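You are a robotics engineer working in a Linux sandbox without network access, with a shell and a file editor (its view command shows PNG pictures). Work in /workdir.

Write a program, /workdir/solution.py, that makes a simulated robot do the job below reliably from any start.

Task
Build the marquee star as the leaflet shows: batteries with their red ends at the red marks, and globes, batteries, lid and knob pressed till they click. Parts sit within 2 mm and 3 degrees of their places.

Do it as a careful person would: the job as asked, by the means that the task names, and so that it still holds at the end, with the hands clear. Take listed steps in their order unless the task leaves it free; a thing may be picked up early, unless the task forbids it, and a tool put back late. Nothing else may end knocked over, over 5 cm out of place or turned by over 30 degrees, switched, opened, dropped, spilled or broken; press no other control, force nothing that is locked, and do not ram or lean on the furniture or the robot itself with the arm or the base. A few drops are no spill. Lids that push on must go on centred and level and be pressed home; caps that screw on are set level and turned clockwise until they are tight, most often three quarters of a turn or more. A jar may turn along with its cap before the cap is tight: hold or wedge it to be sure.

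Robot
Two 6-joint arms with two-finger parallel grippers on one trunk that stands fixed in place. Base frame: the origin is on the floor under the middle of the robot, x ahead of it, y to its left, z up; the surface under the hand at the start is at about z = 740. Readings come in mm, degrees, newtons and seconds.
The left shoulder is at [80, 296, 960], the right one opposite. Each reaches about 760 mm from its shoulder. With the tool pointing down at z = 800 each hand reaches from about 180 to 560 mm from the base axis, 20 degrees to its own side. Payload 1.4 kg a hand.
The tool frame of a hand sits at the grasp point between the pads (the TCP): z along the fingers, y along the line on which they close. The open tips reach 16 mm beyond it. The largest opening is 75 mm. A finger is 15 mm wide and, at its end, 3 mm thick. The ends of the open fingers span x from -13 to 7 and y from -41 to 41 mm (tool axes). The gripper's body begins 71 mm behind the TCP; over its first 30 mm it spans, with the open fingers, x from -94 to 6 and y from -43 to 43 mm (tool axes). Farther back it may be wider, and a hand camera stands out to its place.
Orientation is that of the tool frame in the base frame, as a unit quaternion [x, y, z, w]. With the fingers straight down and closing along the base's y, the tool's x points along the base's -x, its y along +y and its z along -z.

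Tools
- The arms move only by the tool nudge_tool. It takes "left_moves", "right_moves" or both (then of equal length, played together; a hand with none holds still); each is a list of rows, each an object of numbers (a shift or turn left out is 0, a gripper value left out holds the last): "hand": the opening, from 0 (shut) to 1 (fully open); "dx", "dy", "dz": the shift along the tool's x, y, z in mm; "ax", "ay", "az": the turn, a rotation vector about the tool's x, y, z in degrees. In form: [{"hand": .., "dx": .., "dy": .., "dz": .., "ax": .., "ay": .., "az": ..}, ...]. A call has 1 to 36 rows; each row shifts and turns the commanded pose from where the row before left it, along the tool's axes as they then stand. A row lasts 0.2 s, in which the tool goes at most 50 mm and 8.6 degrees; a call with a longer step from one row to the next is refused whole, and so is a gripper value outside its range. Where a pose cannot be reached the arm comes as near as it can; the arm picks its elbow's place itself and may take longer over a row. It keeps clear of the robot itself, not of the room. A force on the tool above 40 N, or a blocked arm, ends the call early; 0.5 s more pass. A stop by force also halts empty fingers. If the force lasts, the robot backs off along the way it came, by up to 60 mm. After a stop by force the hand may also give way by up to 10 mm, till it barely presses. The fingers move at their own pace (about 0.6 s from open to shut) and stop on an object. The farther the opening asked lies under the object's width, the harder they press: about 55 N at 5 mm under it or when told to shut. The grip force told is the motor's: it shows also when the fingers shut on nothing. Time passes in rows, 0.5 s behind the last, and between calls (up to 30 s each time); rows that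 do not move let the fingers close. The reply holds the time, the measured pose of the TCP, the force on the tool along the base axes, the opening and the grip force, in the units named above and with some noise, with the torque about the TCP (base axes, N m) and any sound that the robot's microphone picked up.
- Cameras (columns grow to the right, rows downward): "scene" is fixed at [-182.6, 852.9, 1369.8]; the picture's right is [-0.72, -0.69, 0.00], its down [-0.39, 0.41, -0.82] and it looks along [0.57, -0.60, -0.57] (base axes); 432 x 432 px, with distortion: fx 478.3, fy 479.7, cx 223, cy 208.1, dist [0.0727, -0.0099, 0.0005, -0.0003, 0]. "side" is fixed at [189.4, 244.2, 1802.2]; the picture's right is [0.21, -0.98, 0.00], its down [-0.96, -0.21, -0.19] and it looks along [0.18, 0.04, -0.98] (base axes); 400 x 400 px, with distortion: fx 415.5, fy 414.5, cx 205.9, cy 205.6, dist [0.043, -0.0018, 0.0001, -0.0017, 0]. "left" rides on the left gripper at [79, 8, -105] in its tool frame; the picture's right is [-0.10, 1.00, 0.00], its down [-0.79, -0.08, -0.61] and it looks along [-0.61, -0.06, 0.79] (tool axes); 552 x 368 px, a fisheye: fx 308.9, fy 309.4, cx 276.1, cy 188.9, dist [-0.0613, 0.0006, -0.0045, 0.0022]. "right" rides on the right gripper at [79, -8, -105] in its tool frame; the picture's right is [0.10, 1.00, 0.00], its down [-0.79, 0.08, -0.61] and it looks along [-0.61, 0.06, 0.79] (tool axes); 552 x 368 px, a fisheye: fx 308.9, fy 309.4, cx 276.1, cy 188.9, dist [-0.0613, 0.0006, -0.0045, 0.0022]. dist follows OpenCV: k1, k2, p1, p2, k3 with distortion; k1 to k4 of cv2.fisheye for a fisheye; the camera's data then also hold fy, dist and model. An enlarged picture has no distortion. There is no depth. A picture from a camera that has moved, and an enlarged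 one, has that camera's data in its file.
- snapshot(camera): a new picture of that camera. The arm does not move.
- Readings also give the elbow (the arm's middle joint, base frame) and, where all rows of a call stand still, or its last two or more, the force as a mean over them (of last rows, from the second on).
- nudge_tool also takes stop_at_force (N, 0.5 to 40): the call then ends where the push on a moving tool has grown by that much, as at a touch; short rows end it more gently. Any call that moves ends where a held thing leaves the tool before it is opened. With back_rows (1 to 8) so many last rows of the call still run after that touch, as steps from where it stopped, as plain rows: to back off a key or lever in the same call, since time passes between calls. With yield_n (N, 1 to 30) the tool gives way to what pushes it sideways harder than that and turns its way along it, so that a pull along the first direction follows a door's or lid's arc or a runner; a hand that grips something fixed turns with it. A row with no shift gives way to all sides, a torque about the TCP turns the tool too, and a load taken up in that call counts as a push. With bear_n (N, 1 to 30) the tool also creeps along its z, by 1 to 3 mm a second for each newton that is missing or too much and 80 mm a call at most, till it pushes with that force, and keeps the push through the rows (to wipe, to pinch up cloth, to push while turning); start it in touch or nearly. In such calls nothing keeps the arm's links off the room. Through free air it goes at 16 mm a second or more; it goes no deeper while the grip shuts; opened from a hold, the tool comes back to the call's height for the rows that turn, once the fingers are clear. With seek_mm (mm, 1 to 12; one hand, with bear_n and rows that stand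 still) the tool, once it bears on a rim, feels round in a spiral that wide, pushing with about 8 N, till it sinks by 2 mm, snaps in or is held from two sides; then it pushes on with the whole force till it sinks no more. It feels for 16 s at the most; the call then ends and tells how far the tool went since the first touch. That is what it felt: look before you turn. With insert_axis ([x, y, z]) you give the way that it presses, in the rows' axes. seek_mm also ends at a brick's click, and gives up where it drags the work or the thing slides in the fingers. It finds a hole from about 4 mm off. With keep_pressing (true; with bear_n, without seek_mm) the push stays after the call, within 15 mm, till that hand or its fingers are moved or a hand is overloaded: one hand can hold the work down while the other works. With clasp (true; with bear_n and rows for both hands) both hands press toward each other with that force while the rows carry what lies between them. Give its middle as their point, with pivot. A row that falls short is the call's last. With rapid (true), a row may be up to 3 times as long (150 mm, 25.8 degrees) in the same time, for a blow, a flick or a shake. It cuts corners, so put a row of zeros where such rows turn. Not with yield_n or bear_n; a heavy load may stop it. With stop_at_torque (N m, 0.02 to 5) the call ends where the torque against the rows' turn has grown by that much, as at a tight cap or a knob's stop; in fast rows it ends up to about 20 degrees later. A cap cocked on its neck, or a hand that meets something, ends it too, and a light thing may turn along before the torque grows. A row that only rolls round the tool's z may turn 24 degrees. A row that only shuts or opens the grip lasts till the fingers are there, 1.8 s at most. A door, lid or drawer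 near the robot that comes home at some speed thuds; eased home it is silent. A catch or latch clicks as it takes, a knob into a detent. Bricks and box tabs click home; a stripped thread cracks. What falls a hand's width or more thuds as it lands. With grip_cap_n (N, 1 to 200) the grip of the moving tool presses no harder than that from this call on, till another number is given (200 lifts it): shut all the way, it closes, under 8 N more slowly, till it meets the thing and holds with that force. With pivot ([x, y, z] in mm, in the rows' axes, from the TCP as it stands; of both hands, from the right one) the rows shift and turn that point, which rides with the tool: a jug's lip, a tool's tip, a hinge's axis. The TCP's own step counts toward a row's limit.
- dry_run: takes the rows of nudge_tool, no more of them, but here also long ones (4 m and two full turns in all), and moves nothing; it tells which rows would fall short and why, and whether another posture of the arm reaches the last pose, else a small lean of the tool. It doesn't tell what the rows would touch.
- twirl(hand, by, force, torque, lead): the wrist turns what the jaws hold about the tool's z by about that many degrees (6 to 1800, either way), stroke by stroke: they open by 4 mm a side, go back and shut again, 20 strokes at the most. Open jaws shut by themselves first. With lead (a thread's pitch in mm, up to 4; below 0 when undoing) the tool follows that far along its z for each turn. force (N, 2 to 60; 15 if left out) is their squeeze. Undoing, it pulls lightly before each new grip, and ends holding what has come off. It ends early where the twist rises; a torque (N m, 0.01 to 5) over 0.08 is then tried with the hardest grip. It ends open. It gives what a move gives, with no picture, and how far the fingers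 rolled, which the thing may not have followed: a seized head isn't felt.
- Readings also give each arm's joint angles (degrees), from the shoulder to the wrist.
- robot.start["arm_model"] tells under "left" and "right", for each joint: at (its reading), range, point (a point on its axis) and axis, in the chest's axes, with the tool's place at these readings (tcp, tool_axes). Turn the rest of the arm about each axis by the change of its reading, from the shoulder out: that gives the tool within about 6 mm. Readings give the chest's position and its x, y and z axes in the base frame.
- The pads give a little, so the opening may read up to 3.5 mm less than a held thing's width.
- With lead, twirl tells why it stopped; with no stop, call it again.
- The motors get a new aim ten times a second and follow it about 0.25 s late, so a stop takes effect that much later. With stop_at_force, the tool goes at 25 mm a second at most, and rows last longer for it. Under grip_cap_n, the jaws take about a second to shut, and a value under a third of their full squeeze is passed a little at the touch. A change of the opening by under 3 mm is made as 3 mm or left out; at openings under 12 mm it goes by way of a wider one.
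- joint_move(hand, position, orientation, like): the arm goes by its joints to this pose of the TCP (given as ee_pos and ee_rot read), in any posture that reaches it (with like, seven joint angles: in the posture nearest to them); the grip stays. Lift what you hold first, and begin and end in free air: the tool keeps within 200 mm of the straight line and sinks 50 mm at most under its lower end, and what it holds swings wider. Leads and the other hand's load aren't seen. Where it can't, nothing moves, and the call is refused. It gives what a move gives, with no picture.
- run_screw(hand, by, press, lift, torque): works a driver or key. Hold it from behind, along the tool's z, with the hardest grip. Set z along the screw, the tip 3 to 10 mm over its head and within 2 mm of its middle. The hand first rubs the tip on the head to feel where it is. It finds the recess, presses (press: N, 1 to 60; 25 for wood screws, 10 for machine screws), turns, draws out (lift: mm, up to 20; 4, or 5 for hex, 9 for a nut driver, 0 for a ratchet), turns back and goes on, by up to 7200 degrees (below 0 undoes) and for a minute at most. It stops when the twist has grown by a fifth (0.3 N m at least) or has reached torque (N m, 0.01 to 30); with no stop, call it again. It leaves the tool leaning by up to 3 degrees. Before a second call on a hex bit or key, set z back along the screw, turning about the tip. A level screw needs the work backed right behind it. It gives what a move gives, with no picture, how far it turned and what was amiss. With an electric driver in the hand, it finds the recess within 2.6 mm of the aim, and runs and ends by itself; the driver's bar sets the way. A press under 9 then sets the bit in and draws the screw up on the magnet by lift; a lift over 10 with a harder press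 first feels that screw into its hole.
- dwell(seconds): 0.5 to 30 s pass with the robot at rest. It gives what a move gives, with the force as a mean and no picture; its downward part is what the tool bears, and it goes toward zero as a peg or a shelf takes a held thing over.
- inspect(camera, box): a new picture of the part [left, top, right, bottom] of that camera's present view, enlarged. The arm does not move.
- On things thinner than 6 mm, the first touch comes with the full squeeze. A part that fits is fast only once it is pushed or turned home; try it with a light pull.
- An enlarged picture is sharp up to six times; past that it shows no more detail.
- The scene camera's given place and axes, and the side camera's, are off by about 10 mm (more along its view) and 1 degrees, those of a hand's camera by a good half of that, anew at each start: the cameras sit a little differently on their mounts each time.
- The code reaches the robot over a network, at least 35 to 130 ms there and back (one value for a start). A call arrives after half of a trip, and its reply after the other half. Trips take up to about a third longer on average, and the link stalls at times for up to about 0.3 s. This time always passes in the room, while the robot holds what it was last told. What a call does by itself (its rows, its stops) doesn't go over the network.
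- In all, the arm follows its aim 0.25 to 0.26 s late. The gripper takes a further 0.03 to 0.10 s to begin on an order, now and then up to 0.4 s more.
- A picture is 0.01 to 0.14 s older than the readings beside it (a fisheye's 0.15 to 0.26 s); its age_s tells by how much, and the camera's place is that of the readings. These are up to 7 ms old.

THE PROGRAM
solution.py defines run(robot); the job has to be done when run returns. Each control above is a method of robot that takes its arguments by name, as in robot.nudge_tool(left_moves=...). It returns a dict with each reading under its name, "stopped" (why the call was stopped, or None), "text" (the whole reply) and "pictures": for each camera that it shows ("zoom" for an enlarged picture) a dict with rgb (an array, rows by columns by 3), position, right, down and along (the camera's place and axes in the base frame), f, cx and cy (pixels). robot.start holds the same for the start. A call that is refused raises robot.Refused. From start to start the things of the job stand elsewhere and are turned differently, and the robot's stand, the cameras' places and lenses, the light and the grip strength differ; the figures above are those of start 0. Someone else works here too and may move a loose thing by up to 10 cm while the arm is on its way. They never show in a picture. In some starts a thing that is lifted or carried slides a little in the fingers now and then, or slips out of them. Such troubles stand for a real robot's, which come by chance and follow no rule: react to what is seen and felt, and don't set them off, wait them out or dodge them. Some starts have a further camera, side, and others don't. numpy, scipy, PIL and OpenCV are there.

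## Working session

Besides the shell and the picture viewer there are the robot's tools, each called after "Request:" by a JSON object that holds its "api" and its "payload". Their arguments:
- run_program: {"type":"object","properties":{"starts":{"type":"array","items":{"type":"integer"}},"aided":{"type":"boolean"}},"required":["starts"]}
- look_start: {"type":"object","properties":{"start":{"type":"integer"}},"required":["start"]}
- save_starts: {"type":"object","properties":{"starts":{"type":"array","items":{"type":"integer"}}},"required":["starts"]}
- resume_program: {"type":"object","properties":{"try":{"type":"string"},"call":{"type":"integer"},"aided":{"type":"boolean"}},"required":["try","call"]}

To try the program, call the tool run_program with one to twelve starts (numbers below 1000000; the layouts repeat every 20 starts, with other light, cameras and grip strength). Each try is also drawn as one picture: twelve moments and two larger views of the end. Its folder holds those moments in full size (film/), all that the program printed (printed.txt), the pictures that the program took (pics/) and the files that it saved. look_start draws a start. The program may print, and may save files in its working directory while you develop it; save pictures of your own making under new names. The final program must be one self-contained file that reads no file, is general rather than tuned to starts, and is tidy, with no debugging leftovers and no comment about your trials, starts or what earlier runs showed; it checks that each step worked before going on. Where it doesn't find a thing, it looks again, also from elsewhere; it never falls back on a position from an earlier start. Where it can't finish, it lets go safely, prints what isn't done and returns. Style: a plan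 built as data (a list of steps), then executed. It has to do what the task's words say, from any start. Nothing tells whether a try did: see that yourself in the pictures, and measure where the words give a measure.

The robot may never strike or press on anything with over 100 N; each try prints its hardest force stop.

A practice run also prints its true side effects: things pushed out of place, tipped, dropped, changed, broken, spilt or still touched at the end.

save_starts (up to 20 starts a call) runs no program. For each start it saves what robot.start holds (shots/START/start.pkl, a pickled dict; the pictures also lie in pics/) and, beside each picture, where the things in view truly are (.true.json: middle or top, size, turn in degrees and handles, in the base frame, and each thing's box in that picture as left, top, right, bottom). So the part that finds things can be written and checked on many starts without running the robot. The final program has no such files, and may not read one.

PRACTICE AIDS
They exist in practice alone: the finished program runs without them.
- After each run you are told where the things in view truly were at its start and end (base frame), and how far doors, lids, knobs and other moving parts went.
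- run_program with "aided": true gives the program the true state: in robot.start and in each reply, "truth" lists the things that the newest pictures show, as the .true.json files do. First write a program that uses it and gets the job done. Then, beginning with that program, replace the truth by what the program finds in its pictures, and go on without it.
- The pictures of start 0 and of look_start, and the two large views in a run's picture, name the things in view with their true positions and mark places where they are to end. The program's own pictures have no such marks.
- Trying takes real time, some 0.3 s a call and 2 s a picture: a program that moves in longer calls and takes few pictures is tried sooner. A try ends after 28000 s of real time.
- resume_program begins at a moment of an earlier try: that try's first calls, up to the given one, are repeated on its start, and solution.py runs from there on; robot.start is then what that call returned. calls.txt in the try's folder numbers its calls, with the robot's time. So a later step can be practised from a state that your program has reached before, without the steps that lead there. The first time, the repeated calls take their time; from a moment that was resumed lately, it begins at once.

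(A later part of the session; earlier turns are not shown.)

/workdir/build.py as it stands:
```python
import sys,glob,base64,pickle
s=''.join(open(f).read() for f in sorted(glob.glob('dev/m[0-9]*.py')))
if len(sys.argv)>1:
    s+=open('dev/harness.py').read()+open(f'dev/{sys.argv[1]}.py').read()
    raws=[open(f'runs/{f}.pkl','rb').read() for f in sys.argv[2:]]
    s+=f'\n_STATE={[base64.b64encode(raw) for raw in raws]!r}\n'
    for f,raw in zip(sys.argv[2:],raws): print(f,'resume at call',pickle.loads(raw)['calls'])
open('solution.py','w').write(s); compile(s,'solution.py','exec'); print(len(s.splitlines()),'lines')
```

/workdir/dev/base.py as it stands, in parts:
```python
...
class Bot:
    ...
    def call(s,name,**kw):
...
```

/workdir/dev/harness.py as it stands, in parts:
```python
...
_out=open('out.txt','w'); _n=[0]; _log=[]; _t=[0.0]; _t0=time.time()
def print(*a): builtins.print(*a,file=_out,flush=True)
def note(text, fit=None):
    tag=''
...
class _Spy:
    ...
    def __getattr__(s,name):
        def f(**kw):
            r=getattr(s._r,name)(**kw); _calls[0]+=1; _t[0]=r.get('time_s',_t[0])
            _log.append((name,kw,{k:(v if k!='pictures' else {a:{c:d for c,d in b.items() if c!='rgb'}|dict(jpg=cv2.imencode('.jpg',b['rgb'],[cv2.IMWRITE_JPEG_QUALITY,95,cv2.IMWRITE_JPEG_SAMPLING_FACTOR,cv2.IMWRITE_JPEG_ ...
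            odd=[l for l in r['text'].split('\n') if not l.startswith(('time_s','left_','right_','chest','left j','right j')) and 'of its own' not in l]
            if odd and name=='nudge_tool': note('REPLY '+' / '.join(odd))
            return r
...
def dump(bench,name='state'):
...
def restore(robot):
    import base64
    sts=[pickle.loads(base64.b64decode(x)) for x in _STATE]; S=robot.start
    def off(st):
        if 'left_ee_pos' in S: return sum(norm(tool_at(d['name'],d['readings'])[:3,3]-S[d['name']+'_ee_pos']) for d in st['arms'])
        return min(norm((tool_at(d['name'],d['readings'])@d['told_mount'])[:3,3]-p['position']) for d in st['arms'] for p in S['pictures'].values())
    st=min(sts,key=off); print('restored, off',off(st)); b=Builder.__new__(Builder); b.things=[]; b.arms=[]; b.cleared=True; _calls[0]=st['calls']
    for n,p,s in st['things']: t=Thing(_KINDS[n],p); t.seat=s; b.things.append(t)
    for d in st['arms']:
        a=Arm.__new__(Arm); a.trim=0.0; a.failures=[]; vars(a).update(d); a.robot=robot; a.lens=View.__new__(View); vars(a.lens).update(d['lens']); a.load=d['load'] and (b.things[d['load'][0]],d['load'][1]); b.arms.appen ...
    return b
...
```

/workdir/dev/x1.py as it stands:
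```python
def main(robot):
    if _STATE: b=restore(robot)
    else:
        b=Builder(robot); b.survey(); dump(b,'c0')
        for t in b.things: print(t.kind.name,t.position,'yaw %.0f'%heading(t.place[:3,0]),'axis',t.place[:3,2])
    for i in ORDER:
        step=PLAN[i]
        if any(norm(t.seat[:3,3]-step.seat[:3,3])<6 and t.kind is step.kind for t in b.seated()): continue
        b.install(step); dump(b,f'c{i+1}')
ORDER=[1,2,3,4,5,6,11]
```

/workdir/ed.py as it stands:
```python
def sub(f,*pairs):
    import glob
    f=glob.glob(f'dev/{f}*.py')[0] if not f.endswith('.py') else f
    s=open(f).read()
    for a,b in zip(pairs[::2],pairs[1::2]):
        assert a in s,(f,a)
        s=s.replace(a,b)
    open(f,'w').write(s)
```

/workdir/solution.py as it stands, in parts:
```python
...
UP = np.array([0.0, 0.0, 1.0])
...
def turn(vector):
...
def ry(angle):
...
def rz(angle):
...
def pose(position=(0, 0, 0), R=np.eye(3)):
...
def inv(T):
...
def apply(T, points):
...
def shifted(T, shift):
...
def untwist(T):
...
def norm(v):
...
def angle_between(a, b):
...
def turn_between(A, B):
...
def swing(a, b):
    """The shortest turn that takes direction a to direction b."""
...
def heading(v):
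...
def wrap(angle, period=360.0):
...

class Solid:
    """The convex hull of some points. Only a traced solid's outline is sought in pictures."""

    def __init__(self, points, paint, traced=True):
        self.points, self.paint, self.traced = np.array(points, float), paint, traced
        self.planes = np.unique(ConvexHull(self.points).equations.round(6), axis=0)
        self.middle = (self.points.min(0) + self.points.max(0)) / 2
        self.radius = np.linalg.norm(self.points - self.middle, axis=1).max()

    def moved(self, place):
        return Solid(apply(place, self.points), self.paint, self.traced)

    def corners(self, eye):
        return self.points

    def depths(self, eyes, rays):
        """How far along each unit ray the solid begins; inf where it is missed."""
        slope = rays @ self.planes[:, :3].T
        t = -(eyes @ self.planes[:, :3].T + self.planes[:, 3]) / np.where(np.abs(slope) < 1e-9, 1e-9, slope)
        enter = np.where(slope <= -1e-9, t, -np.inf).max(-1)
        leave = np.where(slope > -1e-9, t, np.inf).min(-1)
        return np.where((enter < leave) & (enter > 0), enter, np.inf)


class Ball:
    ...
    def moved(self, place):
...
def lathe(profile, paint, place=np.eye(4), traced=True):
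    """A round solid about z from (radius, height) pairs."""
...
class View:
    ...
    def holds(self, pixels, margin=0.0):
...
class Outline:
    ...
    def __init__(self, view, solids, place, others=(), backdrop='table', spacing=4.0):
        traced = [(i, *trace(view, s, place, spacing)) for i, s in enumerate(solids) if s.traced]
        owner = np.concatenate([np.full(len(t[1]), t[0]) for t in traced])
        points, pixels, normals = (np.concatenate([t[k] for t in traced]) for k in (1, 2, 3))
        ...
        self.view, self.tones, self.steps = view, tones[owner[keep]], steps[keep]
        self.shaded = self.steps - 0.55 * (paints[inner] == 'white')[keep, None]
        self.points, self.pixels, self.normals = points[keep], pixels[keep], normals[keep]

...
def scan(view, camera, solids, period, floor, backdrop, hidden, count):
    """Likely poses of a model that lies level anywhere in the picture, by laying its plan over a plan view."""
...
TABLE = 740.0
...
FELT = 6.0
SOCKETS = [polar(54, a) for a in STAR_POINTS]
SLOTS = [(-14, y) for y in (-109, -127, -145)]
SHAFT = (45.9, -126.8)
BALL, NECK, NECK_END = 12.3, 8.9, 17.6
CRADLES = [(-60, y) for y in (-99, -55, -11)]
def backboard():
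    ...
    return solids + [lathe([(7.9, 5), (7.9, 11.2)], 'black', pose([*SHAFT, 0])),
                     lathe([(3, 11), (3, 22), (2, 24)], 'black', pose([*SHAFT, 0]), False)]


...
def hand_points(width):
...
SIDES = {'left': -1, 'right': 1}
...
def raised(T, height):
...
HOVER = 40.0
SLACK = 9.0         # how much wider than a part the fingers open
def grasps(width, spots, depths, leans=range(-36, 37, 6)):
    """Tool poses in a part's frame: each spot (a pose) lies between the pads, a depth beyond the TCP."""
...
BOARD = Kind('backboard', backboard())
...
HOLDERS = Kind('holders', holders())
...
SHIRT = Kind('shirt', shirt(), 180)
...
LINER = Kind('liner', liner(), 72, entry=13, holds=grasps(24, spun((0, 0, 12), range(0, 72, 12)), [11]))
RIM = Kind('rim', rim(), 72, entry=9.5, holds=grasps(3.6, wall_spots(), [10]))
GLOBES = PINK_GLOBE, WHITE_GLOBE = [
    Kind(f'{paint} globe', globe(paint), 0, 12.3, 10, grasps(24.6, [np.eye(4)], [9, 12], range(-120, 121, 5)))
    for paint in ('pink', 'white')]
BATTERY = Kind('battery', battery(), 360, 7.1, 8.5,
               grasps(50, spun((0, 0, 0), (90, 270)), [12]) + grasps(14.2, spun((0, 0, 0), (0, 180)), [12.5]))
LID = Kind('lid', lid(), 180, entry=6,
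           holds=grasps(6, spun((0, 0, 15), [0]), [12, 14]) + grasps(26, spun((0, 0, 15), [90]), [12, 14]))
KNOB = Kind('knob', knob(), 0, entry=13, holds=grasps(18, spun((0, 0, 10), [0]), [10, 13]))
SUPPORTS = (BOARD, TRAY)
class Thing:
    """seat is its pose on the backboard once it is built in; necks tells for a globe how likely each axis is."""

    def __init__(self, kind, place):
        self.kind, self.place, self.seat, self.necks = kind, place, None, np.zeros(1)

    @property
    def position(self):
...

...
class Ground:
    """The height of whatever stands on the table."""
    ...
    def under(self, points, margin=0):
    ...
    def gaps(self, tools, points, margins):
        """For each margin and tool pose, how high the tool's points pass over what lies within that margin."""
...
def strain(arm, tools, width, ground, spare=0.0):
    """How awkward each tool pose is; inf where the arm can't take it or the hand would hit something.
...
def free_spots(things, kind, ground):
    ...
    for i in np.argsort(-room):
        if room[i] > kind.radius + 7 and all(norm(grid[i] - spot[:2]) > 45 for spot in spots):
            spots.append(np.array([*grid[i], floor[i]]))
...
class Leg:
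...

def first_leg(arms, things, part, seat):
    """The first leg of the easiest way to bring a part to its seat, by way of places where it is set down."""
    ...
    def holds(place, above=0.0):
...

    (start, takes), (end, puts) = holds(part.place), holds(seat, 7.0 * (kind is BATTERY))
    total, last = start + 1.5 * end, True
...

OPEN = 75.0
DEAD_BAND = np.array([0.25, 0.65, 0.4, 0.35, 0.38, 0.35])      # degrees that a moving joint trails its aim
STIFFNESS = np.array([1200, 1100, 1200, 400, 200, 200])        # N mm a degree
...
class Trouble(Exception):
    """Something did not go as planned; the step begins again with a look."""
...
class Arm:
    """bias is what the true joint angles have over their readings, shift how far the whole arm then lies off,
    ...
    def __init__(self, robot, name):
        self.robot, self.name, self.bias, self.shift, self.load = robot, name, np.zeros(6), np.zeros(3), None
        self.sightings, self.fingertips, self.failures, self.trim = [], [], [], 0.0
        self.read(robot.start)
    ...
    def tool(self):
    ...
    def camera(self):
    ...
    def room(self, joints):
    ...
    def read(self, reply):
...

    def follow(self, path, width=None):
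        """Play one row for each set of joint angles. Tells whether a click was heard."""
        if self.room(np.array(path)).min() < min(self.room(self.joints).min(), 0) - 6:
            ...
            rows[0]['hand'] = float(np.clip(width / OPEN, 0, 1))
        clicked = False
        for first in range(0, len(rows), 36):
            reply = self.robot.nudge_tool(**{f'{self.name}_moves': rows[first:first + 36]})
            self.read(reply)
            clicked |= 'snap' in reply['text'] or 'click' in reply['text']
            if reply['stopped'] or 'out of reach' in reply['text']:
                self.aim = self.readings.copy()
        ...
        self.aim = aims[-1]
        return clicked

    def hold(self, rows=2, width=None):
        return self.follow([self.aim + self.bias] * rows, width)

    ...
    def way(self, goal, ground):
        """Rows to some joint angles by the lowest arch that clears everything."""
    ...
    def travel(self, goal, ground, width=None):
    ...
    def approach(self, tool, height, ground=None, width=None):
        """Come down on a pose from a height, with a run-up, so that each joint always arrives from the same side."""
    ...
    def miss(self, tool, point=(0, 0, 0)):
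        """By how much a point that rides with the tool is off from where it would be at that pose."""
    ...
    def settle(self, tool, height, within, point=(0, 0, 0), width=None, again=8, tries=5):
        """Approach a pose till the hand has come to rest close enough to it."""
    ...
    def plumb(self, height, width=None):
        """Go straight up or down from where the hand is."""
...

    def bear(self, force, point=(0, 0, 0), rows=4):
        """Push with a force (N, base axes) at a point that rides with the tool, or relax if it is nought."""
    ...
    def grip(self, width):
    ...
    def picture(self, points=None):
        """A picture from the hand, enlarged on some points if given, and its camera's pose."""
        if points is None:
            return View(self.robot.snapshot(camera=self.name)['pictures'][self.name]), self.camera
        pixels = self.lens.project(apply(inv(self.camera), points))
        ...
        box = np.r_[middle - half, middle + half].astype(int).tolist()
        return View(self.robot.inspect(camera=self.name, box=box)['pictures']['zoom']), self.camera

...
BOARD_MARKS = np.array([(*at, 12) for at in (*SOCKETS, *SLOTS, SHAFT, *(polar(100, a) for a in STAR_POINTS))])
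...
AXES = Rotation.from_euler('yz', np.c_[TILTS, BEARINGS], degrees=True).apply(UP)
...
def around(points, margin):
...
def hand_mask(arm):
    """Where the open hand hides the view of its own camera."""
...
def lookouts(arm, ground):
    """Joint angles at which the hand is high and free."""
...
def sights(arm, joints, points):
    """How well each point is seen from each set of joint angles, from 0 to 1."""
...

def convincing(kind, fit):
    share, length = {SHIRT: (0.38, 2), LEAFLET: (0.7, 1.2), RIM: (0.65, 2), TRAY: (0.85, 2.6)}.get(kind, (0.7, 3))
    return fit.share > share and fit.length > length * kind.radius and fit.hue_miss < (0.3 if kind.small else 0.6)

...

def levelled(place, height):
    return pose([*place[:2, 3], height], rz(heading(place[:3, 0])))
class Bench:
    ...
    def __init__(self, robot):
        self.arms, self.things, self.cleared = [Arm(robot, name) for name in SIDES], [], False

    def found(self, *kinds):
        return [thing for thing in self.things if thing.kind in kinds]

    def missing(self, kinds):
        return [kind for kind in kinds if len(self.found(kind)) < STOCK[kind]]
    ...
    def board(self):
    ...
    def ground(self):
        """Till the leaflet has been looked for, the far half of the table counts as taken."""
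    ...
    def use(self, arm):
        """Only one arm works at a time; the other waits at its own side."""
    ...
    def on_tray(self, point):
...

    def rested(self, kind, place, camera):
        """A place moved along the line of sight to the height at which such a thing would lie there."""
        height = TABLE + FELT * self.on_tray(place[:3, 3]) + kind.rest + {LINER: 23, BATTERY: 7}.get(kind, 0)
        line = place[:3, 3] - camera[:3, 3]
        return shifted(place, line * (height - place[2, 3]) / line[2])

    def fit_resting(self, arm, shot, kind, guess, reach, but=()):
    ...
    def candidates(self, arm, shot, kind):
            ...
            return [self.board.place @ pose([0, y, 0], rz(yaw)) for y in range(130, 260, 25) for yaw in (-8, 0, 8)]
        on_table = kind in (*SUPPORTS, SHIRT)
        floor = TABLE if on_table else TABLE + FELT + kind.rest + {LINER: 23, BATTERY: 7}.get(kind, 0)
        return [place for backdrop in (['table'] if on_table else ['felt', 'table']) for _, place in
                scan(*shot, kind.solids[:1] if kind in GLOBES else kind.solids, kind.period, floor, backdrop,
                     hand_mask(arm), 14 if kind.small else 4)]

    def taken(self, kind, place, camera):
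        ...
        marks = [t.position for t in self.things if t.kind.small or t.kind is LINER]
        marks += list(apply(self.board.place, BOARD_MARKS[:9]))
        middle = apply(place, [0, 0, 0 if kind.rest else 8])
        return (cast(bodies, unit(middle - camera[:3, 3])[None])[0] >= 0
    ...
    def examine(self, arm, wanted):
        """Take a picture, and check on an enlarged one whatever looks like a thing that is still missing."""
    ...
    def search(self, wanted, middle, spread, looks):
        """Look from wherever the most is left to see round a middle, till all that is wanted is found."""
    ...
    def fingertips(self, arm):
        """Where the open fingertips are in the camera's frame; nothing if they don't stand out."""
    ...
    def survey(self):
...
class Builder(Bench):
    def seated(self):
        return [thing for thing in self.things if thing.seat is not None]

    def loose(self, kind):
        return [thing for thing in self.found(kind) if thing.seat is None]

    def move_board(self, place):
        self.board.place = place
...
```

View /workdir/v/a.png

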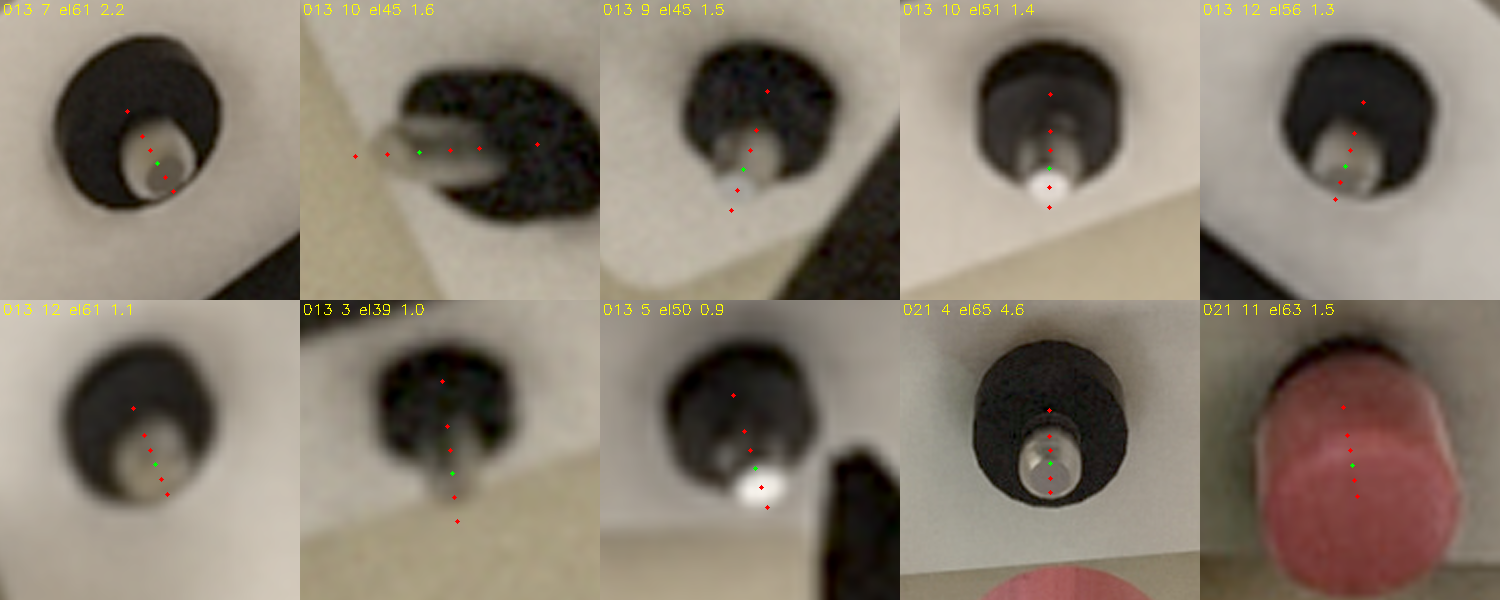

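```bash
cd /workdir; cp -r dev dev_bak2; python3 - <<'E'
exec(open('ed.py').read())
sub('m4',"lathe([(3, 11), (3, 22), (2, 24)], 'black'","lathe([(3, 11), (3, 18), (2, 20)], 'black'")
sub('m3',"""        self.shaded = self.steps - 0.55 * (paints[inner] == 'white')[keep, None]
""","""        self.shaded = self.steps + np.array([SHADES.get(p, (0, 0, 0)) for p in paints])[inner[keep]]
""")
sub('m2',"""

class Solid:""","""SHADES = {'white': (-0.55, -0.55, -0.55), 'pink': (-1.5, -1.3, -1.35)}      # how tones change in the hand's shade


class Solid:""")
sub('m6',"entry=13, holds=grasps(18","entry=9, holds=grasps(18","0, 12.3, 10, grasps","0, 12.3, 8, grasps",
"        if room[i] > kind.radius + 7 and","        if room[i] > np.linalg.norm(kind.points, axis=1).max() + 3 and")
sub('m7',"self.sightings, self.fingertips, self.failures, self.trim = [], [], [], 0.0","self.sightings, self.fingertips, self.failures, self.trim, self.clicks = [], [], [], 0.0, 0",
'''    def follow(self, path, width=None):
        """Play one row for each set of joint angles. Tells whether a click was heard."""''','''    def call(self, control, **arguments):
        reply = getattr(self.robot, control)(**arguments)
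        self.clicks += 'snap' in reply['text'].partition('heard:')[2] or 'click' in reply['text'].partition('heard:')[2]
        return reply

    def follow(self, path, width=None):
        """Play one row for each set of joint angles."""''',
"        clicked = False\n","",
"self.robot.nudge_tool(**{f'{self.name}_moves': rows[first:first + 36]})","self.call('nudge_tool', **{f'{self.name}_moves': rows[first:first + 36]})",
"            clicked |= 'snap' in reply['text'] or 'click' in reply['text']\n","",
"        return clicked\n","",
"return self.follow(","self.follow(",
"self.robot.snapshot(camera=self.name)","self.call('snapshot', camera=self.name)",
"self.robot.inspect(camera=self.name, box=box)","self.call('inspect', camera=self.name, box=box)",
'''    def bear(self''','''    def touch(self):
        """Go on down in short steps till the hand no longer follows."""
        for _ in range(5):
            before = self.tool[2, 3]
            self.plumb(-7)
            note(f'   touch {before - self.tool[2, 3]:.1f} force {self.force}')
            if before - self.tool[2, 3] < 3:
                return

    def seek(self, force):
        """Feel round for the hole under what the hand holds, and push it in."""
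        self.read(self.call('nudge_tool', **{f'{self.name}_moves': [{}] * 3}, bear_n=force, seek_mm=4,
                            insert_axis=(-self.tool[2, :3]).tolist()))
        self.aim = self.readings.copy()

    def bear(self''')
sub('m8',"""def convincing(kind, fit):
    share, length""","""def convincing(kind, fit, expected=False):
    share, length""","return fit.share > share and fit.length > length * kind.radius and fit.hue_miss < (0.3 if kind.small else 0.6)",
"""return (fit.share > share - 0.07 * expected and fit.length > (length - expected) * kind.radius
            and fit.hue_miss < (0.3 if kind.small else 0.6) + 0.15 * expected)""",
"""        self.arms, self.things, self.cleared = [Arm(robot, name) for name in SIDES], [], False
""","""        self.arms, self.things, self.cleared = [Arm(robot, name) for name in SIDES], [], False
        self.lost = []      # the things that are no longer where they were last seen
""",
'''    def missing(self''','''    def seated(self):
        return [thing for thing in self.things if thing.seat is not None]

    def loose(self, kind):
        return [thing for thing in self.found(kind) if thing.seat is None]

    def missing(self''',
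'''    def rested(self, kind, place, camera):
        """A place moved along the line of sight to the height at which such a thing would lie there."""
        height = TABLE + FELT * self.on_tray(place[:3, 3]) + kind.rest + {LINER: 23, BATTERY: 7}.get(kind, 0)
        line = place[:3, 3] - camera[:3, 3]
        return shifted(place, line * (height - place[2, 3]) / line[2])
''','''    def on_board(self, point):
        return Ground([self.board]).under(point) > TABLE + 1

    def level(self, kind, place):
        """The height at which a part's origin rests there."""
        point = place[:3, 3]
        floor = TABLE + FELT * self.on_tray(point)
        if self.on_board(point):
            floor = Ground([self.board, *self.seated()]).under(point, 3)
        elif kind is LINER and self.on_tray(point):
            return min((floor + 20, floor + 26), key=lambda height: abs(height - point[2]))
        elif kind is BATTERY and self.on_tray(point):
            cradles = [at for holder in self.found(HOLDERS) for at in apply(holder.place, np.c_[CRADLES, [20] * 3])]
            floor += 7 * (not cradles or any(norm(at - point) < 15 for at in cradles))
        return floor + (NECK_END if kind in GLOBES and place[2, 2] > 0.9 else kind.rest)

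    def rested(self, kind, place, camera):
        """A place moved along the line of sight to the height at which such a thing would lie there."""
        return slid(place, camera, self.level(kind, place @ pose(R=ry(90))) - place[2, 3])
''',
"def levelled(",'''def slid(place, camera, rise):
    line = place[:3, 3] - camera[:3, 3]
    return shifted(place, line * rise / line[2])


def levelled(''',
'''        on_table = kind in (*SUPPORTS, SHIRT)
        floor = TABLE if on_table else TABLE + FELT + kind.rest + {LINER: 23, BATTERY: 7}.get(kind, 0)
        return [place for backdrop in (['table'] if on_table else ['felt', 'table']) for _, place in
                scan(*shot, kind.solids[:1] if kind in GLOBES else kind.solids, kind.period, floor, backdrop,
                     hand_mask(arm), 14 if kind.small else 4)]
''','''        floors = {'table': TABLE}
        if kind not in (*SUPPORTS, SHIRT):
            floors['felt'] = TABLE + FELT + {LINER: 23, BATTERY: 7}.get(kind, 0)
        if kind.small and self.seated():
            floors['gold'] = TABLE + 14
        return [place for backdrop, floor in floors.items() for _, place in
                scan(*shot, kind.solids[:1] if kind in GLOBES else kind.solids, kind.period, floor + kind.rest, backdrop,
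                     hand_mask(arm), 14 if kind.small else 4)]
''',
"        marks += list(apply(self.board.place, BOARD_MARKS[:9]))\n","        marks += [] if self.seated() else list(apply(self.board.place, BOARD_MARKS[:9]))\n")
E
cat > dev/m9_build.py <<'E'


# ----------------------------------------------------------------------------
# Handling the parts
# ----------------------------------------------------------------------------

PRESSES = (8, 13, 18, 23, 29)


def aligned(kind, tool, held, goal):
    """The tool pose nearest to a given one at which a part, so held, lies at its goal."""
    R = (tool @ held)[:3, :3]
    R = swing(R[:, 2], goal[:3, 2]) @ R
    if kind.period:
        spin = heading(goal[:3, :3].T @ R[:, 0])
        R = goal[:3, :3] @ rz(spin - wrap(spin, kind.period))
    return pose(goal[:3, 3], R) @ inv(held)


def close(A, B, within):
    return max(norm(A[:3, 3] - B[:3, 3]), turn_between(A, B)) < within


def describe(fit, guess):
    return f'share {fit.share:.2f} length {fit.length:.0f} off {untwist(inv(guess) @ fit.place)}'


class Builder(Bench):
    def move_board(self, place):
        self.board.place = place
        for thing in self.seated():
            thing.place = place @ thing.seat

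    def forget(self, thing):
        if thing is not self.board:
            self.things.remove(thing)
        self.lost.append(thing)

    def hover(self, arm, tool, width=None):
        if not close(raised(tool, HOVER), arm.tool, 60):
            arm.trim = 0.0
        self.use(arm).approach(raised(tool, HOVER), 9, self.ground(), width)

    def fit_board(self, arm):
        """Fit the backboard with all that is on it: where it was, or else anywhere near."""
        solids = BOARD.solids + [solid.moved(thing.seat) for thing in self.seated() for solid in thing.kind.solids]
        guess, own = levelled(self.board.place, TABLE), [self.board, *self.seated()]
        shot = arm.picture(around(apply(guess, BOARD_MARKS), 15))
        fit = self.fit(arm, shot, solids, guess, [6, 6, 3, 0.7, 0.7, 2], 6, own)
        note(f'board {describe(fit, guess)}', fit=fit)
        if fit.share < 0.72 and fit.length > 150:
            shot = arm.picture()
            places = [guess] + [place for _, place in scan(*shot, solids, 360, TABLE, 'table', hand_mask(arm), 4)]
            wide = max((self.fit(arm, shot, solids, place, [20, 20, 3, 0.7, 0.7, 8], 20, own) for place in places
                        if norm(place[:3, 3] - guess[:3, 3]) < 150), key=lambda fit: fit.support)
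            note(f'board widely {describe(wide, guess)}', fit=wide)
            if wide.share > max(fit.share + 0.1, 0.7) and wide.length > 300:
                shot = arm.picture(around(apply(wide.place, BOARD_MARKS), 15))
                fit = self.fit(arm, shot, solids, wide.place, [4, 4, 3, 0.7, 0.7, 2], 4, own)
        return fit

    def sight_board(self, arm):
        fit = self.fit_board(arm)
        if fit.length > 150:
            if fit.share < 0.6:
                self.forget(self.board)
                raise Trouble('the backboard is not where it was')
            self.move_board(fit.place)

    def find_board(self):
        for arm, rank in itertools.product(self.arms, (0, 15)):
            joints = lookouts(arm, self.ground())
            seen = sights(arm, joints, around(apply(self.board.place, BOARD_MARKS), 60)).mean(1)
            self.use(arm).travel(joints[np.argsort(-seen)[rank]], self.ground(), OPEN)
            fit = self.fit_board(arm)
            if fit.share > 0.65 and fit.length > 400:
                return self.move_board(fit.place)
        raise Trouble('the backboard is not in sight')

    def find_lost(self):
        """Look for each lost thing from where the hands are, then round where it was last, then everywhere."""
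        while self.lost:
            thing = self.lost.pop()
            if thing is self.board:
                self.find_board()
                continue
            arm = min(self.arms, key=lambda arm: norm(arm.tool[:3, 3] - thing.position))
            self.examine(arm, [thing.kind])
            self.search([thing.kind], thing.position[:2], (60, 60), 3)
            self.search([thing.kind], thing.position[:2], (200, 250), 5)

    def sight_part(self, arm, part, reach):
        """A part can only lie at certain heights; what it seems to lie off from them is the arm's error."""
        view, _ = arm.picture(around(apply(part.place, part.kind.points), reach + 6))
        guess = part.place
        for _ in range(2):
            fit = self.fit_resting(arm, (view, arm.camera), part.kind, guess, reach, [part])
            error = 0.0 if self.on_board(fit.place[:3, 3]) else self.level(part.kind, fit.place) - fit.place[2, 3]
            note(f'sight {part.kind.name} {describe(fit, part.place)} at {fit.place[:3, 3]} axis {fit.place[:3, 2]} error {error:.1f} hue {fit.hue_miss:.2f}', fit=fit)
            if fit.share < 0.5 or abs(arm.trim + error) > 10:
                break
            arm.trim, guess, reach = arm.trim + error, raised(fit.place, error), 3
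            fit.place = guess
            if abs(error) < 2.5:
                break
        if not convincing(part.kind, fit, expected=True):
            self.forget(part)
            raise Trouble(f'the {part.kind.name} is not where it was')
        part.place, part.necks = fit.place, fit.necks

    def sight_load(self, arm, seat=None, depth=1.5):
        """See how the part sits in the fingers, and in the same picture just where its seat is.

        Its distance from the camera is hard to see; depth tells by how much that may be off (mm).
        """
        part, _ = arm.load
        kind, guess = part.kind, part.place
        points = apply(guess, kind.points)
        shot = arm.picture(around(points if seat is None else np.r_[points, apply(self.board.place @ seat, kind.points)], 6))
        axes = swing(arm.tool[:3, 2], guess[:3, 3] - arm.camera[:3, 3]) @ arm.tool[:3, :3]
        fit = self.fit(arm, shot, kind.solids, guess, [1.5, 0.6, depth if kind.small else 1.5, 2, 5, 2], 5, [part], axes)
        note(f'held {kind.name} {describe(fit, guess)} in tool {(inv(arm.tool) @ fit.place)[:3, 3]}', fit=fit)
        if fit.share < 0.65:
            pads = arm.tool @ pose([0, 0, 11])
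            slipped = max((self.fit(arm, shot, kind.solids, raised(pads @ pose(R=ry(angle)) @ inv(pads) @ guess, -drop),
                                    [4, 1, 3, 4, 12, 4], 6, [part], axes) for angle in (-20, 0, 20) for drop in (0, 6)),
                          key=lambda fit: fit.support)
            note(f'slipped? {describe(slipped, guess)}', fit=slipped)
            fit = slipped if slipped.share > fit.share + 0.15 else fit
        if fit.share < 0.45:
            raise Trouble(f'the {kind.name} is not in the hand as it should be')
        part.place, arm.load = fit.place, (part, inv(fit.place) @ arm.tool)
        if seat is not None and kind.small:
            fit = self.fit(arm, shot, BOARD.solids, self.board.place, [1, 1, 0.3, 0.1, 0.1, 0.3], 2.5, [self.board])
            note(f'seat {describe(fit, self.board.place)}', fit=fit)
            if fit.share > 0.6:
                self.move_board(fit.place)

    def pick(self, part, leg):
        """Tells whether the part was taken; it is not if a close look calls for another plan."""
        arm, kind, take = leg.arm, part.kind, leg.take
        arm.failures.append(take)
        for reach in (9, 4, 4):
            self.hover(arm, take, leg.width + 25)
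            self.sight_part(arm, part, reach)
            planned, take = take, aligned(kind, take, inv(leg.grasp), part.place)
            cost = strain(arm, take, leg.width + SLACK, Ground([t for t in self.things if t is not part]))
            note(f'take changes by {untwist(inv(planned) @ take)} cost {cost:.1f}')
            if np.isinf(cost) or turn_between(leg.take, take) > 25:
                return False
            if close(planned, take, 9):
                break
        arm.settle(take, HOVER, 1.5, (0, 0, 12), leg.width + SLACK, again=12)
        grasp = inv(part.place) @ arm.tool @ pose([0, (inv(arm.tool) @ take)[1, 3], 0])
        arm.grip(0)
        note(f'gripped width {arm.width} for {leg.width} miss {arm.miss(take)} force {arm.force}')
        if abs(arm.width + 1 - leg.width) > 3.5 or arm.width < EMPTY:
            raise Trouble(f'the fingers did not get hold of the {kind.name}')
        arm.failures.pop()
        arm.load, part.origin = (part, grasp), arm.tool
        arm.plumb(HOVER)
        note(f'lifted width {arm.width} force {arm.force}')
        return True

    def let_go(self, arm):
        arm.load = None
        arm.grip(arm.width + 1.5 + SLACK)
        arm.plumb(HOVER)

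    def lower(self, arm, put):
        """From above a tool pose, bring the part down till it rests on something, and let it go."""
        part, grasp = arm.load
        point = inv(grasp)[:3, 3]
        arm.settle(raised(put, 7), HOVER - 7, 2.5, point, tries=2)
        arm.touch()
        note(f'set down miss {arm.miss(put, point)} force {arm.force}')
        self.let_go(arm)
        if part.kind in GLOBES:
            if part.place[2, 2] > 0.9:
                part.place = pose(part.position - NECK_END * (part.place[:3, 2] - UP))
            part.necks = 10 * np.exp(16 * (AXES @ part.place[:3, 2] - 1))
        if not self.on_board(part.position):
            part.place[2, 3] = self.level(part.kind, part.place)

    def set_down(self, leg):
        """Leave the part on its way, turned as nearly as can be as the next leg needs it."""
        arm, goal = leg.arm, leg.put @ inv(leg.grasp)
        self.hover(arm, leg.put)
        self.sight_load(arm)
        part, held = arm.load[0], inv(arm.load[1])
        change = untwist(inv(leg.put) @ aligned(part.kind, leg.put, held, goal))
        options = [pose(goal[:3, 3], leg.put[:3, :3] @ turn(share * change[3:])) @ pose(-held[:3, 3])
                   for share in (1, 0.7, 0.35, 0)]
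        costs = strain(arm, np.array(options), leg.width + SLACK, self.ground())
        note(f'set-down changes by {change} costs {costs} tilt {angle_between(goal[:3, 2], UP):.0f}')
        self.lower(arm, options[np.argmin(np.minimum(costs, 99) + [3.1, 4, 5, 3 + 3 * np.isfinite(costs).any()])])

    def press(self, arm, point, forces):
        """Push down harder and harder till a click is heard."""
        clicks = arm.clicks
        for force in forces:
            arm.bear(-force * UP, point)
            note(f'press {force}: clicks {arm.clicks - clicks} z {apply(arm.tool, point)[2]:.1f} force {arm.force} width {arm.width}')
            if arm.clicks > clicks:
                arm.bear(-(force + 3) * UP, point, 1)
                break
        arm.bear(0 * UP, point)

    def line_up(self, leg, step, put, height, depth):
        """From a height, bring the part to just above where it goes in. Gives the tool's pose at the seat."""
        arm, kind, clear = leg.arm, step.kind, step.kind.entry + 4
        for look in range(4):
            self.sight_load(arm, step.seat, 0.3 if look else depth)
            held = inv(arm.load[1])
            planned, put = put, aligned(kind, put, held, self.board.place @ step.seat)
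            foot = apply(held, [0, 0, kind.points[:, 2].min()])
            cost = strain(arm, raised(put, step.loose), leg.width + SLACK, self.ground())
            note(f'put changes by {untwist(inv(planned) @ put)} cost {cost:.1f} miss {arm.miss(put, foot)} turn {turn_between(arm.tool, put):.1f}')
            if np.isinf(cost) and not close(leg.put, put, 7):
                raise Trouble(f'the {kind.name} sits awkwardly in the hand')
            if look and norm(arm.miss(put, foot)[:2]) < 0.5 + 0.3 * look and turn_between(arm.tool, put) < 1.5:
                break
            arm.settle(raised(put, clear), 8 if look else max(height - clear, 8), 0.7, foot)
        return put, foot

    def insert(self, leg, step):
        """Bring the part home; if it comes to rest on a rim, feel for the way in or lift it and aim anew."""
        arm, put, kind = leg.arm, leg.put, step.kind
        part, _ = arm.load
        self.hover(arm, put)
        self.sight_board(arm)
        for attempt in range(4):
            put, foot = self.line_up(leg, step, put, 0 if attempt else HOVER, 0.3 if attempt else 1.5)
            clicks = arm.clicks
            arm.plumb(step.loose - arm.miss(put, foot)[2] - 4 * (not step.loose))
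            note(f'down miss {arm.miss(put, foot)} force {arm.force}')
            if step.loose:
                return
            arm.bear(-4 * UP, foot, 2)
            height = arm.miss(put, foot)[2]
            note(f'bear miss {arm.miss(put, foot)} force {arm.force}')
            if kind.small and height > 0.55 * kind.entry and arm.clicks == clicks:
                arm.seek(17)
                note(f'sought miss {arm.miss(put, foot)} force {arm.force}')
            low = arm.miss(put, foot)[2] < max(0.55 * kind.entry, height - 2.5)
            if step.clicks and low and arm.clicks == clicks:
                self.press(arm, foot, PRESSES[:3 + attempt])
            arm.bear(0 * UP, foot, 2)
            note(f'relaxed miss {arm.miss(put, foot)} force {arm.force}')
            if arm.clicks > clicks or (not step.clicks and (low or attempt > 1)):
                return
            arm.plumb(kind.entry + 8 - arm.miss(put, foot)[2])
            if kind.small and not low:
                arm.load = part, inv(slid(part.place, arm.camera, np.clip(kind.entry - 1 - height, -3, 3))) @ arm.tool
                part.place = arm.tool @ inv(arm.load[1])
            self.sight_board(arm)
        arm.failures.append(leg.put)
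        raise Trouble(f'the {kind.name} does not go in')

    def sight_seat(self, arm, part, step, height=0.0):
        """Look at a part that was just let go. Gives how far it lies from its seat, across and in height."""
        arm.approach(arm.tool, 9, width=OPEN)
        self.sight_board(arm)
        seat = aligned(part.kind, part.place, np.eye(4), self.board.place @ step.seat)
        guess, across = raised(seat, height), 1.5 if part.kind.small else 3
        shot = arm.picture(around(apply(guess, part.kind.points), 14))
        fit = self.fit(arm, shot, part.kind.solids, guess, [across, across, 4, 4, 4, 4], 6, [part])
        note(f'check {part.kind.name} {describe(fit, seat)}', fit=fit)
        if fit.share < 0.5:
            self.forget(part)
            raise Trouble(f'the {part.kind.name} is not at its seat')
        part.place, off = fit.place, inv(seat) @ fit.place
        return norm(off[:2, 3]), np.abs((apply(off, part.kind.points) - part.kind.points)[:, 2]).max()

    def push_home(self, arm, part, step):
        """Press a battery that lies on its clips down with the shut fingertips."""
        across, _ = self.sight_seat(arm, part, step, step.loose)
        if across > 5:
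            raise Trouble('the battery lies beside its slot')
        top, tips = pose(apply(part.place, [0, 0, 7.1]), arm.tool[:3, :3]) @ pose([0, 0, -16]), (0, 0, 16)
        arm.settle(raised(top, 4), HOVER - 4, 1, tips, 0)
        arm.plumb(-6)
        self.press(arm, tips, PRESSES)
        arm.plumb(HOVER)

    def finish(self, leg, step):
        arm, (part, _) = leg.arm, leg.arm.load
        clicks = arm.clicks
        self.insert(leg, step)
        self.let_go(arm)
        if step.loose and arm.clicks == clicks:
            self.push_home(arm, part, step)
        if step.clicks and arm.clicks > clicks:
            part.seat = aligned(part.kind, inv(self.board.place) @ part.place, np.eye(4), step.seat)
            self.move_board(self.board.place)
            return
        across, height = self.sight_seat(arm, part, step)
        if across > 2 or height > (2 if step.clicks else 3.5):
            arm.failures.append(leg.put)
            raise Trouble(f'the {part.kind.name} lies {across:.1f} mm beside and {height:.1f} mm above its seat')
        part.seat = levelled(inv(self.board.place) @ part.place, step.seat[2, 3])

    def clear_hands(self):
        """After trouble: put back what is still held, and get the hands up."""
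        for arm in self.arms:
            if arm.load and arm.width < EMPTY:
                self.forget(arm.load[0])
                arm.load = None
            low = self.ground().gaps(arm.tool[None], hand_points(arm.width), (10,))[0][0] < 18
            if low and not arm.load:
                self.let_go(arm)
            elif arm.load:
                arm.plumb(HOVER * (0.2 + 0.8 * low))
                self.hover(arm, arm.load[0].origin)
                self.lower(arm, arm.load[0].origin)

    def advance(self, step):
        """Carry a part one leg of its way. Tells whether the step is done."""
        self.clear_hands()
        self.find_lost()
        if not self.loose(step.kind):
            self.search([step.kind], self.board.position[:2], (220, 450), 10)
        if not self.loose(step.kind):
            raise Trouble(f'no {step.kind.name} is in sight')
        seat = self.board.place @ step.seat
        part, leg = min(((part, first_leg(self.arms, self.things, part, seat, step.loose)) for part in self.loose(step.kind)),
                        key=lambda choice: choice[1].cost - 10 * self.on_board(choice[0].position))
        note(f'LEG {step.title}: {leg.arm.name} cost {leg.cost:.1f} last {leg.last} w {leg.width} take {leg.take[:3, 3]} z {leg.take[:3, 2]} put {leg.put[:3, 3]} z {leg.put[:3, 2]}')
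        if not np.isfinite(leg.cost):
            self.forget(part)
            raise Trouble(f'no hand can get at the {step.kind.name}')
        if step.kind is LINER:
            self.hover(leg.arm, leg.put, OPEN)
            self.sight_board(leg.arm)
        if not self.pick(part, leg):
            return False
        if leg.last:
            self.finish(leg, step)
        else:
            self.set_down(leg)
        return leg.last

    def carry_out(self, step):
        for _ in range(14):
            try:
                if self.advance(step):
                    return
            except Trouble as trouble:
                print(f'{step.title}: {trouble}')
        raise Trouble('it takes too many tries')

    def withdraw(self):
        for _ in range(3):
            try:
                self.clear_hands()
                return self.use(None)
            except Trouble as trouble:
                print(f'withdrawing: {trouble}')


# ----------------------------------------------------------------------------
# The plan, in the leaflet's order. Seats are given in the backboard's frame
# ----------------------------------------------------------------------------

@dataclass
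class Step:
    """A part with a loose height is let go that high above its seat, and then pushed home with the fingertips."""
    title: str
    kind: Kind
    seat: np.ndarray
    clicks: bool = True
    loose: float = 0.0


PLAN = [
    Step('glitter liner over the sockets', LINER, pose([0, 0, 11.4]), clicks=False),
    Step('rim round the liner', RIM, pose([0, 0, 5]), clicks=False),
    Step('white globe at the top', WHITE_GLOBE, pose([*SOCKETS[0], 31.5])),
    Step('pink globe on the left', PINK_GLOBE, pose([*SOCKETS[1], 31.5])),
    Step('pink globe on the right', PINK_GLOBE, pose([*SOCKETS[2], 31.5])),
    Step('white globe at the lower left', WHITE_GLOBE, pose([*SOCKETS[3], 31.5])),
    Step('white globe at the lower right', WHITE_GLOBE, pose([*SOCKETS[4], 31.5])),
    Step('middle battery', BATTERY, pose([*SLOTS[1], 14.5]), loose=8),
    Step('upper battery', BATTERY, pose([*SLOTS[0], 14.5]), loose=8),
    Step('lower battery', BATTERY, pose([*SLOTS[2], 14.5]), loose=8),
    Step('battery lid', LID, pose([*SLOTS[1], 16])),
    Step('dimmer knob', KNOB, pose([*SHAFT, 11.2])),
]


def run(robot):
    builder, to_do = Builder(robot), list(PLAN)
    try:
        builder.survey()
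        while to_do:
            builder.carry_out(to_do[0])
            print(f'done: {to_do.pop(0).title}')
    except Trouble as trouble:
        print(f'stopped, because {trouble}')
        print('not done: ' + ', '.join(step.title for step in to_do))
    builder.withdraw()
E
python3 - <<'E'
exec(open('ed.py').read())
sub('m6',"def first_leg(arms, things, part, seat):","def first_leg(arms, things, part, seat, above):","holds(seat, 7.0 * (kind is BATTERY))","holds(seat, above)",
"self.necks = kind, place, None, np.zeros(1)","self.origin, self.necks = kind, place, None, None, np.zeros(1)",
'''"""seat is its pose on the backboard once it is built in; necks tells for a globe how likely each axis is."""''',
'''"""seat is its pose on the backboard once it is built in, origin the tool's pose when it was last picked up;
    necks tells for a globe how likely each direction of its axis is."""''')
sub('m7',"OPEN = 75.0\n","OPEN, EMPTY = 75.0, 1.0\n","""        reply = getattr(self.robot, control)(**arguments)
""","""        try:
            reply = getattr(self.robot, control)(**arguments)
        except self.robot.Refused as refusal:
            raise Trouble(f'a call was refused: {refusal}') from refusal
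""")
sub('dev/harness.py',"b.things=[]; b.arms=[];","b.things=[]; b.lost=[]; b.arms=[];","a.trim=0.0; a.failures=[];","a.trim=0.0; a.failures=[]; a.clicks=0;",
"def print(*a): builtins.print(*a,file=_out,flush=True)","def print(*a): builtins.print(*a,file=_out,flush=True)\n_run=run",
"if odd and name=='nudge_tool':","odd=[l for l in odd if not l.startswith('truth')]\n            if odd and name=='nudge_tool':")
open('dev/x1.py','w').write('''def main(robot):
    if _STATE: b=restore(robot)
    else:
        b=Builder(robot); b.survey(); dump(b,'c0')
        for t in b.things: print(t.kind.name,t.position,'yaw %.0f'%heading(t.place[:3,0]),'axis',t.place[:3,2])
    try:
        for i in ORDER:
            step=PLAN[i]
            if any(norm(t.seat[:3,3]-step.seat[:3,3])<6 and t.kind is step.kind for t in b.seated()): continue
            b.carry_out(step); note(f'DONE {i} {step.title}'); dump(b,f'c{i+1}')
    finally:
        b.withdraw()
    builtins.print('all steps done')
ORDER=range(12)
''')
E
python3 build.py x1; grep -n "def run" solution.py; python3 - <<'E'
import ast,builtins
src=open('/workdir/solution.py').read(); t=ast.parse(src)
import symtable
defs=set(dir(builtins))|{s.get_name() for s in symtable.symtable(src,'s','exec').get_symbols() if s.is_assigned() or s.is_imported() or s.is_namespace()}
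def walk(tb):
    for s in tb.get_symbols():
        if s.is_global() and s.is_referenced() and s.get_name() not in defs: print('undefined',s.get_name(),tb.get_name())
    for c in tb.get_children(): walk(c)
walk(symtable.symtable(src,'s','exec'))
E
```

```text
1886 lines
1808:def run(robot):
1866:def run(robot):
```

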